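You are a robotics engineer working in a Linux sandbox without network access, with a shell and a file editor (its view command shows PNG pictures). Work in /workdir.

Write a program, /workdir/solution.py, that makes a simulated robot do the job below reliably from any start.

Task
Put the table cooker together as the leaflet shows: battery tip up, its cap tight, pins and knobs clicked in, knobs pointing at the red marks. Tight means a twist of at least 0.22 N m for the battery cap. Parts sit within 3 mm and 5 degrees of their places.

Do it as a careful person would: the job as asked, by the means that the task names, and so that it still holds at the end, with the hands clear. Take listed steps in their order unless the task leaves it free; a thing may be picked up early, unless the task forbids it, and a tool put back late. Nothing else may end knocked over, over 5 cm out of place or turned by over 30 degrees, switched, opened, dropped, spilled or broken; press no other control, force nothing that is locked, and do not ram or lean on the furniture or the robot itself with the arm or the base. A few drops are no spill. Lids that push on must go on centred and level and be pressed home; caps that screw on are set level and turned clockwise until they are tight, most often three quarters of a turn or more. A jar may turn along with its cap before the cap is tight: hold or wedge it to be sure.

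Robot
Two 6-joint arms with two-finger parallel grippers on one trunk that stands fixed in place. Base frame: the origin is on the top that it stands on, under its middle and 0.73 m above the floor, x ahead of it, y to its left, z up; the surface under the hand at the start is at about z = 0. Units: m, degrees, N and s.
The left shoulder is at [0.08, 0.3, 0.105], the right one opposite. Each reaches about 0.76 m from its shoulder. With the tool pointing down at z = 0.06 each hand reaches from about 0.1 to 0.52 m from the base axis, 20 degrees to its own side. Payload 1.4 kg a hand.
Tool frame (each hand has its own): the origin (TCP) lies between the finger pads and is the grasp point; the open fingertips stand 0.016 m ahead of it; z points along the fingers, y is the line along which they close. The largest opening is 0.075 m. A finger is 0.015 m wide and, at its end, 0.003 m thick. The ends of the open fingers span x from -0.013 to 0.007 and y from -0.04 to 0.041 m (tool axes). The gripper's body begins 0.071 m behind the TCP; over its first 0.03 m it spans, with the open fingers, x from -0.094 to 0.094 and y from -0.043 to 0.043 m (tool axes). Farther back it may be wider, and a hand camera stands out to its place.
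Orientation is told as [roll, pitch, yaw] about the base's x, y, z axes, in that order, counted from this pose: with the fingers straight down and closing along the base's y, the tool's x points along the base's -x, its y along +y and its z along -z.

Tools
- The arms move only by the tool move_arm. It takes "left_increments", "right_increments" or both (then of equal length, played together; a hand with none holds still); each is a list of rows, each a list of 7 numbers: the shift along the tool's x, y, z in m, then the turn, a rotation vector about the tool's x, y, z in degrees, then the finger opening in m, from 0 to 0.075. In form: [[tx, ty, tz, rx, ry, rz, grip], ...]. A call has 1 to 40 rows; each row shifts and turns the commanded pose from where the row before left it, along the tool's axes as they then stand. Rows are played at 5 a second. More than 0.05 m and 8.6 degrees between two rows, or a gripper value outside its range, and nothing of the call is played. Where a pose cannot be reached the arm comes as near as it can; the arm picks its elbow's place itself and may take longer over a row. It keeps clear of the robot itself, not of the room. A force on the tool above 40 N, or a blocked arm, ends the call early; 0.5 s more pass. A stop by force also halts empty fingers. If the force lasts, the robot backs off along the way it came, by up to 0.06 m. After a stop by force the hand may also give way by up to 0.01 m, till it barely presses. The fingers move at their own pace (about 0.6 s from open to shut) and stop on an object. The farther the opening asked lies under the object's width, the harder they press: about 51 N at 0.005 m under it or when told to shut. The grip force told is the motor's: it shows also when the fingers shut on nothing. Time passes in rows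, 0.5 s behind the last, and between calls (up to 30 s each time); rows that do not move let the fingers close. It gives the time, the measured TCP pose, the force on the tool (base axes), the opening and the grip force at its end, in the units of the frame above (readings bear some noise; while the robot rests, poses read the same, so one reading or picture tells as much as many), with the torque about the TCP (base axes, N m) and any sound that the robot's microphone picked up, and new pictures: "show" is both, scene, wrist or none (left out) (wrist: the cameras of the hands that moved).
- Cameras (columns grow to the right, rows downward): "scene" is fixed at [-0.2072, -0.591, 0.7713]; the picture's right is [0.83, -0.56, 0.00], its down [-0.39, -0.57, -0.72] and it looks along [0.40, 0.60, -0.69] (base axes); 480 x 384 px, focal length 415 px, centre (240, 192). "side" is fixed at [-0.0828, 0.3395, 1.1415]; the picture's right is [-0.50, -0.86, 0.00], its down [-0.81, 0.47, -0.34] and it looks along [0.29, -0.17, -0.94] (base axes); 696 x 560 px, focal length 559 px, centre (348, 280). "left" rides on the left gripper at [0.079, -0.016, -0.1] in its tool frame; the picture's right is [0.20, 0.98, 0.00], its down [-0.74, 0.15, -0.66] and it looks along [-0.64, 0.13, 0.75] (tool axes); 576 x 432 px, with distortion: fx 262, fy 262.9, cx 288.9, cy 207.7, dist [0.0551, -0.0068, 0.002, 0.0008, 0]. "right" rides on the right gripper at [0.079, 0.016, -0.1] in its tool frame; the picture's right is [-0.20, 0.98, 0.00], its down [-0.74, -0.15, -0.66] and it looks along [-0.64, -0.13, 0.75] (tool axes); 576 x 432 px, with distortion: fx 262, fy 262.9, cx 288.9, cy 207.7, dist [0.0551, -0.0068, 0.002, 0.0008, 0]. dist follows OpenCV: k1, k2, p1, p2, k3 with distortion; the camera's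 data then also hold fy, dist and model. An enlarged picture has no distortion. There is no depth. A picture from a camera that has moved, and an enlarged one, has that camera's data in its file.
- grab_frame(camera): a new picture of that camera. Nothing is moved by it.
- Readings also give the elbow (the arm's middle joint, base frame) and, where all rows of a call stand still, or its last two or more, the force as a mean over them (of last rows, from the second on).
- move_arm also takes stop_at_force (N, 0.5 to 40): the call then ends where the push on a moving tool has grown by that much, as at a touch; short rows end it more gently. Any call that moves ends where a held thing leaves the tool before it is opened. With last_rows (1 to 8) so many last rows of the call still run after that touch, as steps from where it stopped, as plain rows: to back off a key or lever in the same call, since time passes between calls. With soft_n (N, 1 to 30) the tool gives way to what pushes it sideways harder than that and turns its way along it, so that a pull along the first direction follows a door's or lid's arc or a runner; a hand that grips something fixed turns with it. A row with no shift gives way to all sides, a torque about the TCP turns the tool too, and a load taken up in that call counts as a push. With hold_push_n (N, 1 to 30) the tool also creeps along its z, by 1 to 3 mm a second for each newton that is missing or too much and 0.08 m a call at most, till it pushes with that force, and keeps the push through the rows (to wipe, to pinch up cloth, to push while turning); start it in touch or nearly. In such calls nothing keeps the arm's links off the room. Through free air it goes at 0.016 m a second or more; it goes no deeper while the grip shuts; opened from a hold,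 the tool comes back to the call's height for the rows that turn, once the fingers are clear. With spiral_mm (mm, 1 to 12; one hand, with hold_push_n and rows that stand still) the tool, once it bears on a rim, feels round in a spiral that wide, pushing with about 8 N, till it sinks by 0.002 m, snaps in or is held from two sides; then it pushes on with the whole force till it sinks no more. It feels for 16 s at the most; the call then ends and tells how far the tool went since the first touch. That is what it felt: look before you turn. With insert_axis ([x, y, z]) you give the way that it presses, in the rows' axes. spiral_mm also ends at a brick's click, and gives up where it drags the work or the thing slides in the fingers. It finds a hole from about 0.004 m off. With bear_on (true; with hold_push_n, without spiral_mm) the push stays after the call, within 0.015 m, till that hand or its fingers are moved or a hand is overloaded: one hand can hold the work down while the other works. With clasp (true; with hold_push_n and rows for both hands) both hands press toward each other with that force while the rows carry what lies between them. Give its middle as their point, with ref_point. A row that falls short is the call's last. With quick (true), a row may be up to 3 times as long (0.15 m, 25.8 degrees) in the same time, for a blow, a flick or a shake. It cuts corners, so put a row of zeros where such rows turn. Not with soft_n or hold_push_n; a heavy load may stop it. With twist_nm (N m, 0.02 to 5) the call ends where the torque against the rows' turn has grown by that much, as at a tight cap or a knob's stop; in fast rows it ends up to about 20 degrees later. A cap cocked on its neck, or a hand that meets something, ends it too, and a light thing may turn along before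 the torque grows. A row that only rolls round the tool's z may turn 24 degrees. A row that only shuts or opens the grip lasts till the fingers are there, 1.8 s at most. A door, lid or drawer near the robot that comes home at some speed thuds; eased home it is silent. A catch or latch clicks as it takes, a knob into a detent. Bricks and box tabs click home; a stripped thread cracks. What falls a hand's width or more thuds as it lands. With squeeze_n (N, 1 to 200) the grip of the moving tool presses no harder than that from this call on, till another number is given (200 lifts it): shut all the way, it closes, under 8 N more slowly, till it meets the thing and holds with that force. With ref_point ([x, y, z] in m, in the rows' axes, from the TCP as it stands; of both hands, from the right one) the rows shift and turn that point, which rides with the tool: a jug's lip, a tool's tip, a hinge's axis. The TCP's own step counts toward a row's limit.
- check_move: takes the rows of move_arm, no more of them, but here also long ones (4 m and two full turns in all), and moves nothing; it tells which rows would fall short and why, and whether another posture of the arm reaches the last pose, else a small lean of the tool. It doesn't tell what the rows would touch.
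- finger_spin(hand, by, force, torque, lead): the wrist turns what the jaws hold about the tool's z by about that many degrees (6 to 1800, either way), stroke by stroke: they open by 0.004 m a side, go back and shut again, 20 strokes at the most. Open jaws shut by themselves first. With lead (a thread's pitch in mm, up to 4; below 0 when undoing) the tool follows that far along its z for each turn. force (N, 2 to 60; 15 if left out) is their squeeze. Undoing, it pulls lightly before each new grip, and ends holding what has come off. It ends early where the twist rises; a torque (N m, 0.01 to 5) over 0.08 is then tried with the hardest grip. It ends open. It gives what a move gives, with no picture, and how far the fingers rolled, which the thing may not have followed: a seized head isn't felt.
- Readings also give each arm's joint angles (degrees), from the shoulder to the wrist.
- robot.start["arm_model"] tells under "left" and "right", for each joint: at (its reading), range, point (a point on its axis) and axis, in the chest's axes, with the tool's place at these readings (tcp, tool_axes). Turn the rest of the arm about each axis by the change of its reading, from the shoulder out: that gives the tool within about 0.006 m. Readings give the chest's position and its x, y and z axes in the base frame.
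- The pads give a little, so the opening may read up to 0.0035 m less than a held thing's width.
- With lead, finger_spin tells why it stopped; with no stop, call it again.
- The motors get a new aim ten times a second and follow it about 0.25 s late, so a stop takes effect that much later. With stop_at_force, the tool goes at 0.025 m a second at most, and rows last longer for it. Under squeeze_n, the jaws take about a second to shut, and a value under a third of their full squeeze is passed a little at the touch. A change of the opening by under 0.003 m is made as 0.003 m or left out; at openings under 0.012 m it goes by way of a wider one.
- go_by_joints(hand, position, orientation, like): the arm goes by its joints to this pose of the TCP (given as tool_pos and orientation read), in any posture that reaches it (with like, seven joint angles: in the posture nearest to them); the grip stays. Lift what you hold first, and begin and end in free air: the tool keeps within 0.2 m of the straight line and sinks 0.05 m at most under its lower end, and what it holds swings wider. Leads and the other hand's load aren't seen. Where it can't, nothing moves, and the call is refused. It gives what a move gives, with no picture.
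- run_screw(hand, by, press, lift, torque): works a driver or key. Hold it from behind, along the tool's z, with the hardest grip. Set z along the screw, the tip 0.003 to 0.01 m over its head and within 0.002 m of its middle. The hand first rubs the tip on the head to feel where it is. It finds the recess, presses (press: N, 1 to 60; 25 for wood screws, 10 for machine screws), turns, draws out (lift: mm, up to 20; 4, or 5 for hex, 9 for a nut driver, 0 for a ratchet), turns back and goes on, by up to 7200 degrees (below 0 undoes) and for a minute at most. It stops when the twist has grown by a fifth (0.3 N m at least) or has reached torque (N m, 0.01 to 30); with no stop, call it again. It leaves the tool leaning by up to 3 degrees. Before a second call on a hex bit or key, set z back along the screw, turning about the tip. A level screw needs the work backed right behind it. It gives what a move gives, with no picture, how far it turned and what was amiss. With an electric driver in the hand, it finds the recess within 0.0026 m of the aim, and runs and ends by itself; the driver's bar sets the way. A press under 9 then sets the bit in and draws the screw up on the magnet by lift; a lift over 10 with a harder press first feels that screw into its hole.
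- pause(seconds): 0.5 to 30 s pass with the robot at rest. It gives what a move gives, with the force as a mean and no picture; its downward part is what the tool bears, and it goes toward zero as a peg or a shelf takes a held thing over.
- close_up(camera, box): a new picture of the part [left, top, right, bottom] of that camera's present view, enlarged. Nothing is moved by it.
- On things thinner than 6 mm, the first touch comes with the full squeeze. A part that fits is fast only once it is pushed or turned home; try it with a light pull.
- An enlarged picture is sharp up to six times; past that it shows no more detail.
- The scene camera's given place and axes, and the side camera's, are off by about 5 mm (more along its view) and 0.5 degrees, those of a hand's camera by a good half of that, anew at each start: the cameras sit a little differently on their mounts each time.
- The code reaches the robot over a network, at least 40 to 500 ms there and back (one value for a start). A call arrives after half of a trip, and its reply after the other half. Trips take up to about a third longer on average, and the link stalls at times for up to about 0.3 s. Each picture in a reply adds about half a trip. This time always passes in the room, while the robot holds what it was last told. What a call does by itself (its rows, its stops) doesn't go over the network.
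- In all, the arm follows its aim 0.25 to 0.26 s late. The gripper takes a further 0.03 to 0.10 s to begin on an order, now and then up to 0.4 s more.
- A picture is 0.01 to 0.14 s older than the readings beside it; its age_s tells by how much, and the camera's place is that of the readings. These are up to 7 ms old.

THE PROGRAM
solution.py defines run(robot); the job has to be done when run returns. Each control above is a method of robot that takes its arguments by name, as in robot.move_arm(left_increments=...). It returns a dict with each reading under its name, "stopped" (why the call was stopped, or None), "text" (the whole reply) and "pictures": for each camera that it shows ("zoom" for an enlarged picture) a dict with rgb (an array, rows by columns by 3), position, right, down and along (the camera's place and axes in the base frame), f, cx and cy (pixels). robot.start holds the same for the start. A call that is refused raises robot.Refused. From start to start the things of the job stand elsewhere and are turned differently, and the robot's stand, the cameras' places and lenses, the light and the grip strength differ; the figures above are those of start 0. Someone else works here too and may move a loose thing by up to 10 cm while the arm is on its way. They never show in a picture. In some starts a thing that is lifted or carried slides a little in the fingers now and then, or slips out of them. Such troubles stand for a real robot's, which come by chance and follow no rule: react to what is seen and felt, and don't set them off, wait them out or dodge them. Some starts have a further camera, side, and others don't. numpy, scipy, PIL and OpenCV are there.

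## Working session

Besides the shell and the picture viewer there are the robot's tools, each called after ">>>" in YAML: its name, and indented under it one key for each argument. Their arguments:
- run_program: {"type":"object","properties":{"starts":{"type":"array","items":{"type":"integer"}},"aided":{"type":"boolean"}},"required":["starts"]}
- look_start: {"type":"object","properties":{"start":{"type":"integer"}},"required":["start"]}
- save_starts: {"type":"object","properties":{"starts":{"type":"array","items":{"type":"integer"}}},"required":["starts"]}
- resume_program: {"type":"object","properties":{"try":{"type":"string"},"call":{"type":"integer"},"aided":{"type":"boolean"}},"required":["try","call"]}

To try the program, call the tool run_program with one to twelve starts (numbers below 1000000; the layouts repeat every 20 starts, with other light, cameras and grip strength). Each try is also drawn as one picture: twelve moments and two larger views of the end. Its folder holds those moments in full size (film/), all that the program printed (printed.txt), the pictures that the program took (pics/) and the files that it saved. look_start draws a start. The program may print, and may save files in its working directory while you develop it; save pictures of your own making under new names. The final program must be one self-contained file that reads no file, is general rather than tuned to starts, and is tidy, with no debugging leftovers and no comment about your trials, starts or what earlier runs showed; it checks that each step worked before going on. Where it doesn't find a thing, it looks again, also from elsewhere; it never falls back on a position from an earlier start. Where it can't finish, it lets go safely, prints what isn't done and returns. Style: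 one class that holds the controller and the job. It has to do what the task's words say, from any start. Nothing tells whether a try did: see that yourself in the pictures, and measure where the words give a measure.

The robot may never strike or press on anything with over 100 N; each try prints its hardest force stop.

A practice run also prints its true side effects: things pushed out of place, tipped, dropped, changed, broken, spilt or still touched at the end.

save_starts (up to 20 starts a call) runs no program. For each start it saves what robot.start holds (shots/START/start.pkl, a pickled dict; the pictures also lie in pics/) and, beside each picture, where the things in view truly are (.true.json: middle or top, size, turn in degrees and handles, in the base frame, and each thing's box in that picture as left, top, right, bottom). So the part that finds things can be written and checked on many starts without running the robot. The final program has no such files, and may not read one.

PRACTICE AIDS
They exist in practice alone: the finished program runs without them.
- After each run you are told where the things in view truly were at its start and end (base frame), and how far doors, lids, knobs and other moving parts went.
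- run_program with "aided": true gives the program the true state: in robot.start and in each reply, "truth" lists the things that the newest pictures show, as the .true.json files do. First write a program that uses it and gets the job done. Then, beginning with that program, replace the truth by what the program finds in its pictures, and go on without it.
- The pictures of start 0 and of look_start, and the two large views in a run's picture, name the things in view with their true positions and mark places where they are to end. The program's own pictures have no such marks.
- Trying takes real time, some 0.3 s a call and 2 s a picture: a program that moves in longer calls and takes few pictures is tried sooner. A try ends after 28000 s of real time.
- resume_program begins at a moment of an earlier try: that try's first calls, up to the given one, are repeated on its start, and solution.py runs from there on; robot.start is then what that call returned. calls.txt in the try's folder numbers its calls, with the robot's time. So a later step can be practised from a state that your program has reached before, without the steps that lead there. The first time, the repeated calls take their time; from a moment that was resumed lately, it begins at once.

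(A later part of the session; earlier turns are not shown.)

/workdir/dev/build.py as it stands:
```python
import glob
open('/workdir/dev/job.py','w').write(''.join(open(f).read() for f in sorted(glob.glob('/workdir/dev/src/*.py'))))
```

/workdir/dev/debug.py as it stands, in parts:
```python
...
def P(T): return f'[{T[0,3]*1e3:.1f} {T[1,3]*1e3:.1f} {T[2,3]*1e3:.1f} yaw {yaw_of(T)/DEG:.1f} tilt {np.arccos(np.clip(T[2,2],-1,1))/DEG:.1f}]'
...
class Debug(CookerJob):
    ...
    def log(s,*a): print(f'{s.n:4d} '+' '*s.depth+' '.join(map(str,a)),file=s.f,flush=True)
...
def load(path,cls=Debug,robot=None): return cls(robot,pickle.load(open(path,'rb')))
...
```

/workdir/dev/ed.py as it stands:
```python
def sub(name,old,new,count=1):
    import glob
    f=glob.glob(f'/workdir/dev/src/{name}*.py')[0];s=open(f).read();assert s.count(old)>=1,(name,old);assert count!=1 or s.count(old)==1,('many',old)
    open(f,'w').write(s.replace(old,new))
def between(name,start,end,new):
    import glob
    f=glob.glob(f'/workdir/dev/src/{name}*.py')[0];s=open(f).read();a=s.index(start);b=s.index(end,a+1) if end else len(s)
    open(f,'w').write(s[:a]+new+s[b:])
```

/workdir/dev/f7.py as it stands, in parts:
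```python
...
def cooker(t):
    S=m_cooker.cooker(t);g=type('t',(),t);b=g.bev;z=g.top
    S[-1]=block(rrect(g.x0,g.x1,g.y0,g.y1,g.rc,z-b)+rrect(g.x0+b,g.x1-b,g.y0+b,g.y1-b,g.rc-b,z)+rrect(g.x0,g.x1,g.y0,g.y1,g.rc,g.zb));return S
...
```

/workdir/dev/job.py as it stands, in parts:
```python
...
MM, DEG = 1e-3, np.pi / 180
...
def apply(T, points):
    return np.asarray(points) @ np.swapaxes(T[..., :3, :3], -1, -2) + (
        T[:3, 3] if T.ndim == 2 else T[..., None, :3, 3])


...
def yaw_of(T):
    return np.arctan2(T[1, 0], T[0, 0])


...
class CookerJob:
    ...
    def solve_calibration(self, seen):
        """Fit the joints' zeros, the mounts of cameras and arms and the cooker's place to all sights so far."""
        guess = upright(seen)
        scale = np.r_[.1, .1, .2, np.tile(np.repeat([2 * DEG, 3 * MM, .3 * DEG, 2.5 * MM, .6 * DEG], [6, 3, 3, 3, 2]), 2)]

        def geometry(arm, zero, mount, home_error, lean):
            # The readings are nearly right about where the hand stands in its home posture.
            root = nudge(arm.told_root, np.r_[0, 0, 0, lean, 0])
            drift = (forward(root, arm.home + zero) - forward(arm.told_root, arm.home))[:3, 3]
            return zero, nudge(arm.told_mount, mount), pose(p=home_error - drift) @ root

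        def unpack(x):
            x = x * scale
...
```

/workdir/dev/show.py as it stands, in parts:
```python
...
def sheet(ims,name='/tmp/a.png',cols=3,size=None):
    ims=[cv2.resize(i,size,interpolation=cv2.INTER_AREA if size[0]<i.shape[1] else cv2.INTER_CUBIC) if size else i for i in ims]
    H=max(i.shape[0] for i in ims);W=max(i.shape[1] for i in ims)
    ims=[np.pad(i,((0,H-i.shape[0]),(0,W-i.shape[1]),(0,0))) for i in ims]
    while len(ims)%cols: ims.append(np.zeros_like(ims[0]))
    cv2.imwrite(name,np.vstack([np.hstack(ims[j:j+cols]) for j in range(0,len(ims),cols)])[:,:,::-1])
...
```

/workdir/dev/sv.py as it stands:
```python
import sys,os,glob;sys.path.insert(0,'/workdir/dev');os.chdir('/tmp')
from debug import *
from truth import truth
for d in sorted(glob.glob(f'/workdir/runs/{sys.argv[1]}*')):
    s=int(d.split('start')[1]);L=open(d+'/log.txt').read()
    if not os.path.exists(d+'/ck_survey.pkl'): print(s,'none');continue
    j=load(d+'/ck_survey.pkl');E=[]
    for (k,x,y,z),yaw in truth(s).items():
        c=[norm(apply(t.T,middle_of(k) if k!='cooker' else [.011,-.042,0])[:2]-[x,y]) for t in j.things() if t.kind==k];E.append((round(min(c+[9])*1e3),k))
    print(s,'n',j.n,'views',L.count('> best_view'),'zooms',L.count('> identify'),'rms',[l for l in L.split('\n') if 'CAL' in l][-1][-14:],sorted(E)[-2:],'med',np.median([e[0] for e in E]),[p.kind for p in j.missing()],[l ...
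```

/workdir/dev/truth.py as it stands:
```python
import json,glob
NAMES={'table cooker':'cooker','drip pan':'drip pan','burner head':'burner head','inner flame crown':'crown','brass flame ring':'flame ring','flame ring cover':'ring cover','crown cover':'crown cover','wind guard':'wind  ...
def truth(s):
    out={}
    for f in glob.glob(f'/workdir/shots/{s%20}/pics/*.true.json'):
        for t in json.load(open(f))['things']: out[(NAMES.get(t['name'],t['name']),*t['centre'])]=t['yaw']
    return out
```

>>> run_program:
  starts: [20,21,22,24,26,29]

```text
start 20: the program ran to its end; ended at 278 s after 108 calls; force stops 0; side effects: none; picture: runs/013_start20/film.png
truly, at the start (base frame, m): table cooker middle [0.268, 0.17, 0.044], turned -87.0 degrees; drip pan middle [0.201, -0.1, 0.009], turned -94.0 degrees; burner head middle [-0.035, 0.418, 0.01], turned 75.0 degrees; inner flame crown middle [0.168, -0.331, 0.011], turned -174.0 degrees; brass flame ring middle [0.281, 0.522, 0.006], turned 103.0 degrees; flame ring cover middle [0.459, 0.523, 0.006], turned 173.0 degrees; crown cover middle [-0.067, -0.226, 0.007], turned 153.0 degrees; wind guard middle [0.411, -0.06, 0.011], turned -89.0 degrees; pot rest middle [0.378, 0.418, 0.032], turned -82.0 degrees; pot rest middle [0.341, 0.413, 0.032], turned -82.0 degrees; pot rest middle [0.303, 0.407, 0.032], turned -82.0 degrees; pot rest middle [0.265, 0.402, 0.032], turned -82.0 degrees; battery middle [0.405, -0.284, 0.031], turned -100.0 degrees; knob collar middle [0.261, -0.238, 0.004], turned -21.0 degrees; knob collar middle [0.461, -0.214, 0.004], turned -124.0 degrees; spark plug middle [0.102, 0.552, 0.006], turned -106.0 degrees
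truly, at the end (base frame, m): table cooker middle [0.268, 0.17, 0.044], turned -87.0 degrees; drip pan middle [0.201, -0.1, 0.009], turned -94.0 degrees; burner head middle [-0.035, 0.418, 0.01], turned 75.0 degrees; inner flame crown middle [0.168, -0.331, 0.011], turned -174.0 degrees; brass flame ring middle [0.281, 0.522, 0.006], turned 103.0 degrees; flame ring cover middle [0.459, 0.523, 0.006], turned 173.0 degrees; crown cover middle [-0.067, -0.226, 0.007], turned 153.0 degrees; wind guard middle [0.411, -0.06, 0.011], turned -89.0 degrees; pot rest middle [0.378, 0.418, 0.032], turned -82.0 degrees; pot rest middle [0.341, 0.413, 0.032], turned -82.0 degrees; pot rest middle [0.303, 0.407, 0.032], turned -82.0 degrees; pot rest middle [0.265, 0.402, 0.032], turned -82.0 degrees; battery middle [0.405, -0.284, 0.031], turned -100.0 degrees; knob collar middle [0.261, -0.238, 0.004], turned -21.0 degrees; knob collar middle [0.461, -0.214, 0.004], turned -124.0 degrees; spark plug middle [0.102, 0.552, 0.006], turned -106.0 degrees
[]

start 21: the program ran to its end; ended at 248 s after 91 calls; force stops 0; side effects: none; picture: runs/013_start21/film.png
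truly, at the start (base frame, m): table cooker middle [0.266, 0.21, 0.044], turned -92.0 degrees; drip pan middle [0.164, -0.033, 0.009], turned -86.0 degrees; burner head middle [0.241, 0.495, 0.01], turned -163.0 degrees; inner flame crown middle [0.389, -0.142, 0.011], turned 165.0 degrees; brass flame ring middle [0.185, 0.61, 0.006], turned -105.0 degrees; flame ring cover middle [0.342, 0.564, 0.006], turned -47.0 degrees; crown cover middle [0.446, -0.279, 0.007], turned -109.0 degrees; wind guard middle [0.38, -0.034, 0.011], turned -93.0 degrees; pot rest middle [0.333, 0.405, 0.032], turned -90.0 degrees; pot rest middle [0.295, 0.405, 0.032], turned -90.0 degrees; pot rest middle [0.257, 0.405, 0.032], turned -90.0 degrees; pot rest middle [0.219, 0.406, 0.032], turned -90.0 degrees; battery middle [0.493, -0.212, 0.031], turned 4.0 degrees; knob collar middle [-0.014, -0.162, 0.004], turned 131.0 degrees; knob collar middle [0.275, -0.276, 0.004], turned -8.0 degrees; spark plug middle [0.022, 0.543, 0.006], turned -145.0 degrees
truly, at the end (base frame, m): table cooker middle [0.266, 0.21, 0.044], turned -92.0 degrees; drip pan middle [0.164, -0.033, 0.009], turned -86.0 degrees; burner head middle [0.241, 0.495, 0.01], turned -163.0 degrees; inner flame crown middle [0.389, -0.142, 0.011], turned 165.0 degrees; brass flame ring middle [0.185, 0.61, 0.006], turned -105.0 degrees; flame ring cover middle [0.342, 0.564, 0.006], turned -47.0 degrees; crown cover middle [0.446, -0.279, 0.007], turned -109.0 degrees; wind guard middle [0.38, -0.034, 0.011], turned -93.0 degrees; pot rest middle [0.333, 0.405, 0.032], turned -90.0 degrees; pot rest middle [0.295, 0.405, 0.032], turned -90.0 degrees; pot rest middle [0.257, 0.405, 0.032], turned -90.0 degrees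; pot rest middle [0.219, 0.406, 0.032], turned -90.0 degrees; battery middle [0.493, -0.212, 0.031], turned 4.0 degrees; knob collar middle [-0.014, -0.162, 0.004], turned 131.0 degrees; knob collar middle [0.275, -0.276, 0.004], turned -8.0 degrees; spark plug middle [0.022, 0.543, 0.006], turned -145.0 degrees
/workdir/dev/job.py:1288: RuntimeWarning: overflow encountered in multiply
  self.clutter = (cv2.distanceTransform(1 - strange, cv2.DIST_L2, 5) - 1) * 5 * MM
[]

start 22: the program ran to its end; ended at 277 s after 110 calls; force stops 0; side effects: none; picture: runs/013_start22/film.png
truly, at the start (base frame, m): table cooker middle [0.336, 0.315, 0.044], turned -90.0 degrees; drip pan middle [0.153, 0.065, 0.009], turned 91.0 degrees; burner head middle [0.164, 0.585, 0.01], turned -53.0 degrees; inner flame crown middle [0.178, -0.212, 0.011], turned 147.0 degrees; brass flame ring middle [0.302, 0.687, 0.006], turned 112.0 degrees; flame ring cover middle [0.433, 0.644, 0.006], turned 99.0 degrees; crown cover middle [0.58, -0.164, 0.007], turned -138.0 degrees; wind guard middle [0.559, 0.062, 0.011], turned 165.0 degrees; pot rest middle [0.464, 0.515, 0.032], turned -90.0 degrees; pot rest middle [0.426, 0.516, 0.032], turned -90.0 degrees; pot rest middle [0.388, 0.516, 0.032], turned -90.0 degrees; pot rest middle [0.35, 0.516, 0.032], turned -90.0 degrees; battery middle [0.474, -0.078, 0.031], turned 123.0 degrees; knob collar middle [0.414, 0.059, 0.004], turned 110.0 degrees; knob collar middle [0.141, -0.128, 0.004], turned 126.0 degrees; spark plug middle [0.361, 0.623, 0.006], turned -12.0 degrees
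truly, at the end (base frame, m): table cooker middle [0.336, 0.315, 0.044], turned -90.0 degrees; drip pan middle [0.153, 0.065, 0.009], turned 91.0 degrees; burner head middle [0.164, 0.585, 0.01], turned -53.0 degrees; inner flame crown middle [0.178, -0.212, 0.011], turned 147.0 degrees; brass flame ring middle [0.302, 0.687, 0.006], turned 112.0 degrees; flame ring cover middle [0.433, 0.644, 0.006], turned 99.0 degrees; crown cover middle [0.58, -0.164, 0.007], turned -138.0 degrees; wind guard middle [0.559, 0.062, 0.011], turned 165.0 degrees; pot rest middle [0.464, 0.515, 0.032], turned -90.0 degrees; pot rest middle [0.426, 0.516, 0.032], turned -90.0 degrees; pot rest middle [0.388, 0.516, 0.032], turned -90.0 degrees; pot rest middle [0.35, 0.516, 0.032], turned -90.0 degrees; battery middle [0.474, -0.078, 0.031], turned 123.0 degrees; knob collar middle [0.414, 0.059, 0.004], turned 110.0 degrees; knob collar middle [0.141, -0.128, 0.004], turned 126.0 degrees; spark plug middle [0.361, 0.623, 0.006], turned -12.0 degrees
[]

start 24: the program ran to its end; ended at 281 s after 99 calls; force stops 0; side effects: none; picture: runs/013_start24/film.png
truly, at the start (base frame, m): table cooker middle [0.371, 0.319, 0.044], turned -93.0 degrees; drip pan middle [0.291, 0.08, 0.009], turned -89.0 degrees; burner head middle [0.188, 0.549, 0.01], turned -144.0 degrees; inner flame crown middle [0.168, 0.068, 0.011], turned 135.0 degrees; brass flame ring middle [0.22, 0.694, 0.006], turned 3.0 degrees; flame ring cover middle [0.399, 0.698, 0.006], turned -49.0 degrees; crown cover middle [0.323, -0.15, 0.007], turned 73.0 degrees; wind guard middle [0.479, 0.075, 0.011], turned -99.0 degrees; pot rest middle [0.468, 0.522, 0.032], turned -99.0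 degrees; pot rest middle [0.431, 0.528, 0.032], turned -99.0 degrees; pot rest middle [0.393, 0.534, 0.032], turned -99.0 degrees; pot rest middle [0.356, 0.54, 0.032], turned -99.0 degrees; battery middle [0.431, -0.116, 0.031], turned -107.0 degrees; knob collar middle [0.583, -0.109, 0.004], turned -144.0 degrees; knob collar middle [0.124, -0.077, 0.004], turned -158.0 degrees; spark plug middle [0.462, 0.622, 0.006], turned 37.0 degrees
truly, at the end (base frame, m): table cooker middle [0.371, 0.319, 0.044], turned -93.0 degrees; drip pan middle [0.291, 0.08, 0.009], turned -89.0 degrees; burner head middle [0.188, 0.549, 0.01], turned -144.0 degrees; brass flame ring middle [0.22, 0.694, 0.006], turned 3.0 degrees; flame ring cover middle [0.399, 0.698, 0.006], turned -49.0 degrees; crown cover middle [0.323, -0.15, 0.007], turned 73.0 degrees; wind guard middle [0.479, 0.075, 0.011], turned -99.0 degrees; pot rest middle [0.468, 0.522, 0.032], turned -99.0 degrees; pot rest middle [0.431, 0.528, 0.032], turned -99.0 degrees; pot rest middle [0.393, 0.534, 0.032], turned -99.0 degrees; pot rest middle [0.356, 0.54, 0.032], turned -99.0 degrees; battery middle [0.431, -0.116, 0.031], turned -107.0 degrees; knob collar middle [0.583, -0.109, 0.004], turned -144.0 degrees; knob collar middle [0.124, -0.077, 0.004], turned -158.0 degrees; spark plug middle [0.462, 0.622, 0.006], turned 37.0 degrees; flame sensor middle [0.402, 0.618, 0.006], turned 16.0 degrees
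[]

start 26: the program ran to its end; ended at 248 s after 103 calls; force stops 0; side effects: none; picture: runs/013_start26/film.png
truly, at the start (base frame, m): table cooker middle [0.317, 0.323, 0.044], turned -94.0 degrees; drip pan middle [0.283, 0.075, 0.009], turned -90.0 degrees; burner head middle [0.423, 0.625, 0.01], turned -95.0 degrees; inner flame crown middle [0.501, -0.09, 0.011], turned -112.0 degrees; brass flame ring middle [0.204, 0.638, 0.006], turned 54.0 degrees; flame ring cover middle [0.544, 0.694, 0.006], turned -152.0 degrees; crown cover middle [0.615, -0.162, 0.007], turned 158.0 degrees; wind guard middle [0.568, 0.04, 0.011], turned -147.0 degrees; pot rest middle [0.367, 0.521, 0.032], turned -90.0 degrees; pot rest middle [0.329, 0.521, 0.032], turned -90.0 degrees; pot rest middle [0.291, 0.521, 0.032], turned -90.0 degrees; pot rest middle [0.253, 0.521, 0.032], turned -90.0 degrees; battery middle [0.44, -0.153, 0.031], turned -157.0 degrees; knob collar middle [0.23, -0.125, 0.004], turned 5.0 degrees; knob collar middle [0.096, 0.021, 0.004], turned -74.0 degrees; spark plug middle [0.468, 0.284, 0.006], turned 129.0 degrees
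truly, at the end (base frame, m): table cooker middle [0.317, 0.323, 0.044], turned -94.0 degrees; drip pan middle [0.283, 0.075, 0.009], turned -90.0 degrees; burner head middle [0.423, 0.625, 0.01], turned -95.0 degrees; inner flame crown middle [0.501, -0.09, 0.011], turned -112.0 degrees; brass flame ring middle [0.204, 0.638, 0.006], turned 54.0 degrees; flame ring cover middle [0.544, 0.694, 0.006], turned -152.0 degrees; crown cover middle [0.615, -0.162, 0.007], turned 158.0 degrees; wind guard middle [0.568, 0.04, 0.011], turned -147.0 degrees; pot rest middle [0.367, 0.521, 0.032], turned -90.0 degrees; pot rest middle [0.329, 0.521, 0.032], turned -90.0 degrees; pot rest middle [0.291, 0.521, 0.032], turned -90.0 degrees; pot rest middle [0.253, 0.521, 0.032], turned -90.0 degrees; battery middle [0.44, -0.153, 0.031], turned -157.0 degrees; knob collar middle [0.23, -0.125, 0.004], turned 5.0 degrees; knob collar middle [0.096, 0.021, 0.004], turned -74.0 degrees; spark plug middle [0.468, 0.284, 0.006], turned 129.0 degrees
[]

start 29: the program ran to its end; ended at 295 s after 106 calls; force stops 0; side effects: none; picture: runs/013_start29/film.png
truly, at the start (base frame, m): table cooker middle [0.314, 0.135, 0.044], turned -92.0 degrees; drip pan middle [0.246, -0.122, 0.009], turned 172.0 degrees; burner head middle [0.175, 0.35, 0.01], turned 33.0 degrees; inner flame crown middle [0.083, -0.166, 0.011], turned 103.0 degrees; brass flame ring middle [0.353, 0.494, 0.006], turned 179.0 degrees; flame ring cover middle [0.494, 0.497, 0.006], turned -171.0 degrees; crown cover middle [0.115, -0.404, 0.007], turned -143.0 degrees; wind guard middle [0.546, -0.138, 0.011], turned 164.0 degrees; pot rest middle [0.462, 0.379, 0.032],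 turned -82.0 degrees; pot rest middle [0.425, 0.374, 0.032], turned -82.0 degrees; pot rest middle [0.387, 0.369, 0.032], turned -82.0 degrees; pot rest middle [0.349, 0.363, 0.032], turned -82.0 degrees; battery middle [0.345, -0.323, 0.031], turned 69.0 degrees; knob collar middle [0.554, -0.379, 0.004], turned -100.0 degrees; knob collar middle [0.224, -0.377, 0.004], turned -35.0 degrees; spark plug middle [0.482, 0.028, 0.006], turned 75.0 degrees
truly, at the end (base frame, m): table cooker middle [0.314, 0.135, 0.044], turned -92.0 degrees; drip pan middle [0.246, -0.122, 0.009], turned 172.0 degrees; inner flame crown middle [0.083, -0.166, 0.011], turned 103.0 degrees; brass flame ring middle [0.353, 0.494, 0.006], turned 179.0 degrees; flame ring cover middle [0.494, 0.497, 0.006], turned -171.0 degrees; crown cover middle [0.115, -0.404, 0.007], turned -143.0 degrees; wind guard middle [0.546, -0.138, 0.011], turned 164.0 degrees; pot rest middle [0.462, 0.379, 0.032], turned -82.0 degrees; pot rest middle [0.425, 0.374, 0.032], turned -82.0 degrees; pot rest middle [0.387, 0.369, 0.032], turned -82.0 degrees; pot rest middle [0.349, 0.363, 0.032], turned -82.0 degrees; battery middle [0.345, -0.323, 0.031], turned 69.0 degrees; knob collar middle [0.554, -0.379, 0.004], turned -100.0 degrees; knob collar middle [0.224, -0.377, 0.004], turned -35.0 degrees; spark plug middle [0.482, 0.028, 0.006], turned 75.0 degrees; flame sensor middle [0.426, 0.503, 0.006], turned -43.0 degrees
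[]
```

```bash
cd /workdir/dev; python sv.py 013
```

```text
20 n 108 views 12 zooms 31 rms s 0.78 max 3.0 [(5, 'collar'), (5, 'crown cover')] med 3.0 [] [627.0 620.0 0.0 ] [(([-197.5, -582.5]), -163), (([ -197.5, -2000. ]), -1165)] real 301 cpu 60 clock 276.7
21 n 91 views 7 zooms 23 rms s 0.92 max 3.9 [(6, 'white pin'), (9, 'ring cover')] med 5.0 [] [627.0 672.0 0.0 ] [(([-197.5, -592.5]), -173), (([ -197.5, -2000. ]), -1175)] real 268 cpu 47 clock 245.0
22 n 110 views 14 zooms 28 rms s 0.87 max 3.8 [(7, 'pot rest'), (8, 'ring cover')] med 4.5 [] [728.0 774.0 0.0 ] [(([-197.5, -602.5]), -183), (([ -197.5, -2000. ]), -1170)] real 316 cpu 61 clock 276.1
24 n 99 views 9 zooms 28 rms ms 0.9 max 4.2 [(8, 'crown cover'), (9, 'ring cover')] med 4.0 [] [731.4 766.8 -0.2 ] [(([-212.5, -542.5]), -123), (([ -212.5, -2000. ]), -1165)] real 299 cpu 57 clock 277.8
26 n 103 views 10 zooms 32 rms s 1.04 max 3.8 [(19, 'pot rest'), (21, 'ring cover')] med 15.0 [] [756.0 754.5 -1.5 ] [(([-217.5, -597.5]), -178), (([ -217.5, -2000. ]), -1170)] real 274 cpu 58 clock 247.1
29 n 106 views 14 zooms 26 rms s 0.69 max 2.9 [(4, 'burner head'), (461, 'white pin')] med 2.0 [] [731.5 567.8 -0.2 ] [(([-202.5, -582.5]), -163), (([ -202.5, -2000. ]), -1400)] real 320 cpu 59 clock 292.7
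```

```bash
cd /workdir/dev; cat > /tmp/e.py <<'EOF'
import sys;sys.path.insert(0,'/workdir/dev')
from ed import *
sub('7',"""        scale = np.r_[.1, .1, .2, np.tile(np.repeat([2 * DEG, 3 * MM, .3 * DEG, 2.5 * MM, .6 * DEG], [6, 3, 3, 3, 2]), 2)]
""","""        per_arm = np.repeat([.6 * DEG, 2.3 * DEG, 3 * MM, .3 * DEG, 2.5 * MM, .6 * DEG], [3, 3, 3, 3, 3, 2])
        scale = np.r_[.1, .1, .2, per_arm, per_arm]
""")
sub('8',"(cv2.distanceTransform(1 - strange, cv2.DIST_L2, 5) - 1) * 5 * MM","(np.minimum(cv2.distanceTransform(1 - strange, cv2.DIST_L2, 5), 99) - 1) * 5 * MM")
EOF
python /tmp/e.py; python build.py; cd ../runs; grep "< identify (white" 013_start29/log.txt;  python - <<'EOF'
import sys,cv2,re,os,glob,numpy as np;sys.path.insert(0,'/workdir/dev');os.chdir('/tmp')
from show import sheet
from debug import *
from truth import truth
F=[]
for d in sorted(glob.glob('/workdir/runs/013*')):
    F+=[f'{d}/ov/{int(l.split()[0]):04d}.jpg' for k in('white','copper') for l in open(d+'/log.txt') if '< identify ('+k in l]
    j=load(d+'/ck_cal.pkl');a=P(j.cooker.T);j.solve_calibration(j.cooker.T);print(apply(j.cooker.T,[.011,-.042,0])*1e3,yaw_of(j.cooker.T)/DEG,[(k[1:3],y+90) for k,y in truth(int(d[-2:])).items() if k[0]=='cooker'])
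sheet([cv2.imread(f)[:,:,::-1] for f in F],'/tmp/a.png',6,(280,210))
EOF
```

```text
  55 < identify (white pin,[368.1 -402.4 1.3 yaw -97.2 tilt 68.4]) cpu 0.5
[268.57 169.89   0.  ] 3.6686763995546436 [((0.268, 0.17), 3.0)]
[268.62 211.1    0.  ] -1.9965019605759478 [((0.266, 0.21), -2.0)]
[338.01 315.19   0.  ] -0.3151099023956114 [((0.336, 0.315), 0.0)]
[374.59 317.5    0.  ] -2.6160704201244784 [((0.371, 0.319), -3.0)]
[326.89 316.48   0.  ] -4.4480013549543775 [((0.317, 0.323), -4.0)]
[316.07 135.75   0.  ] -1.736440678106672 [((0.314, 0.135), -2.0)]
```

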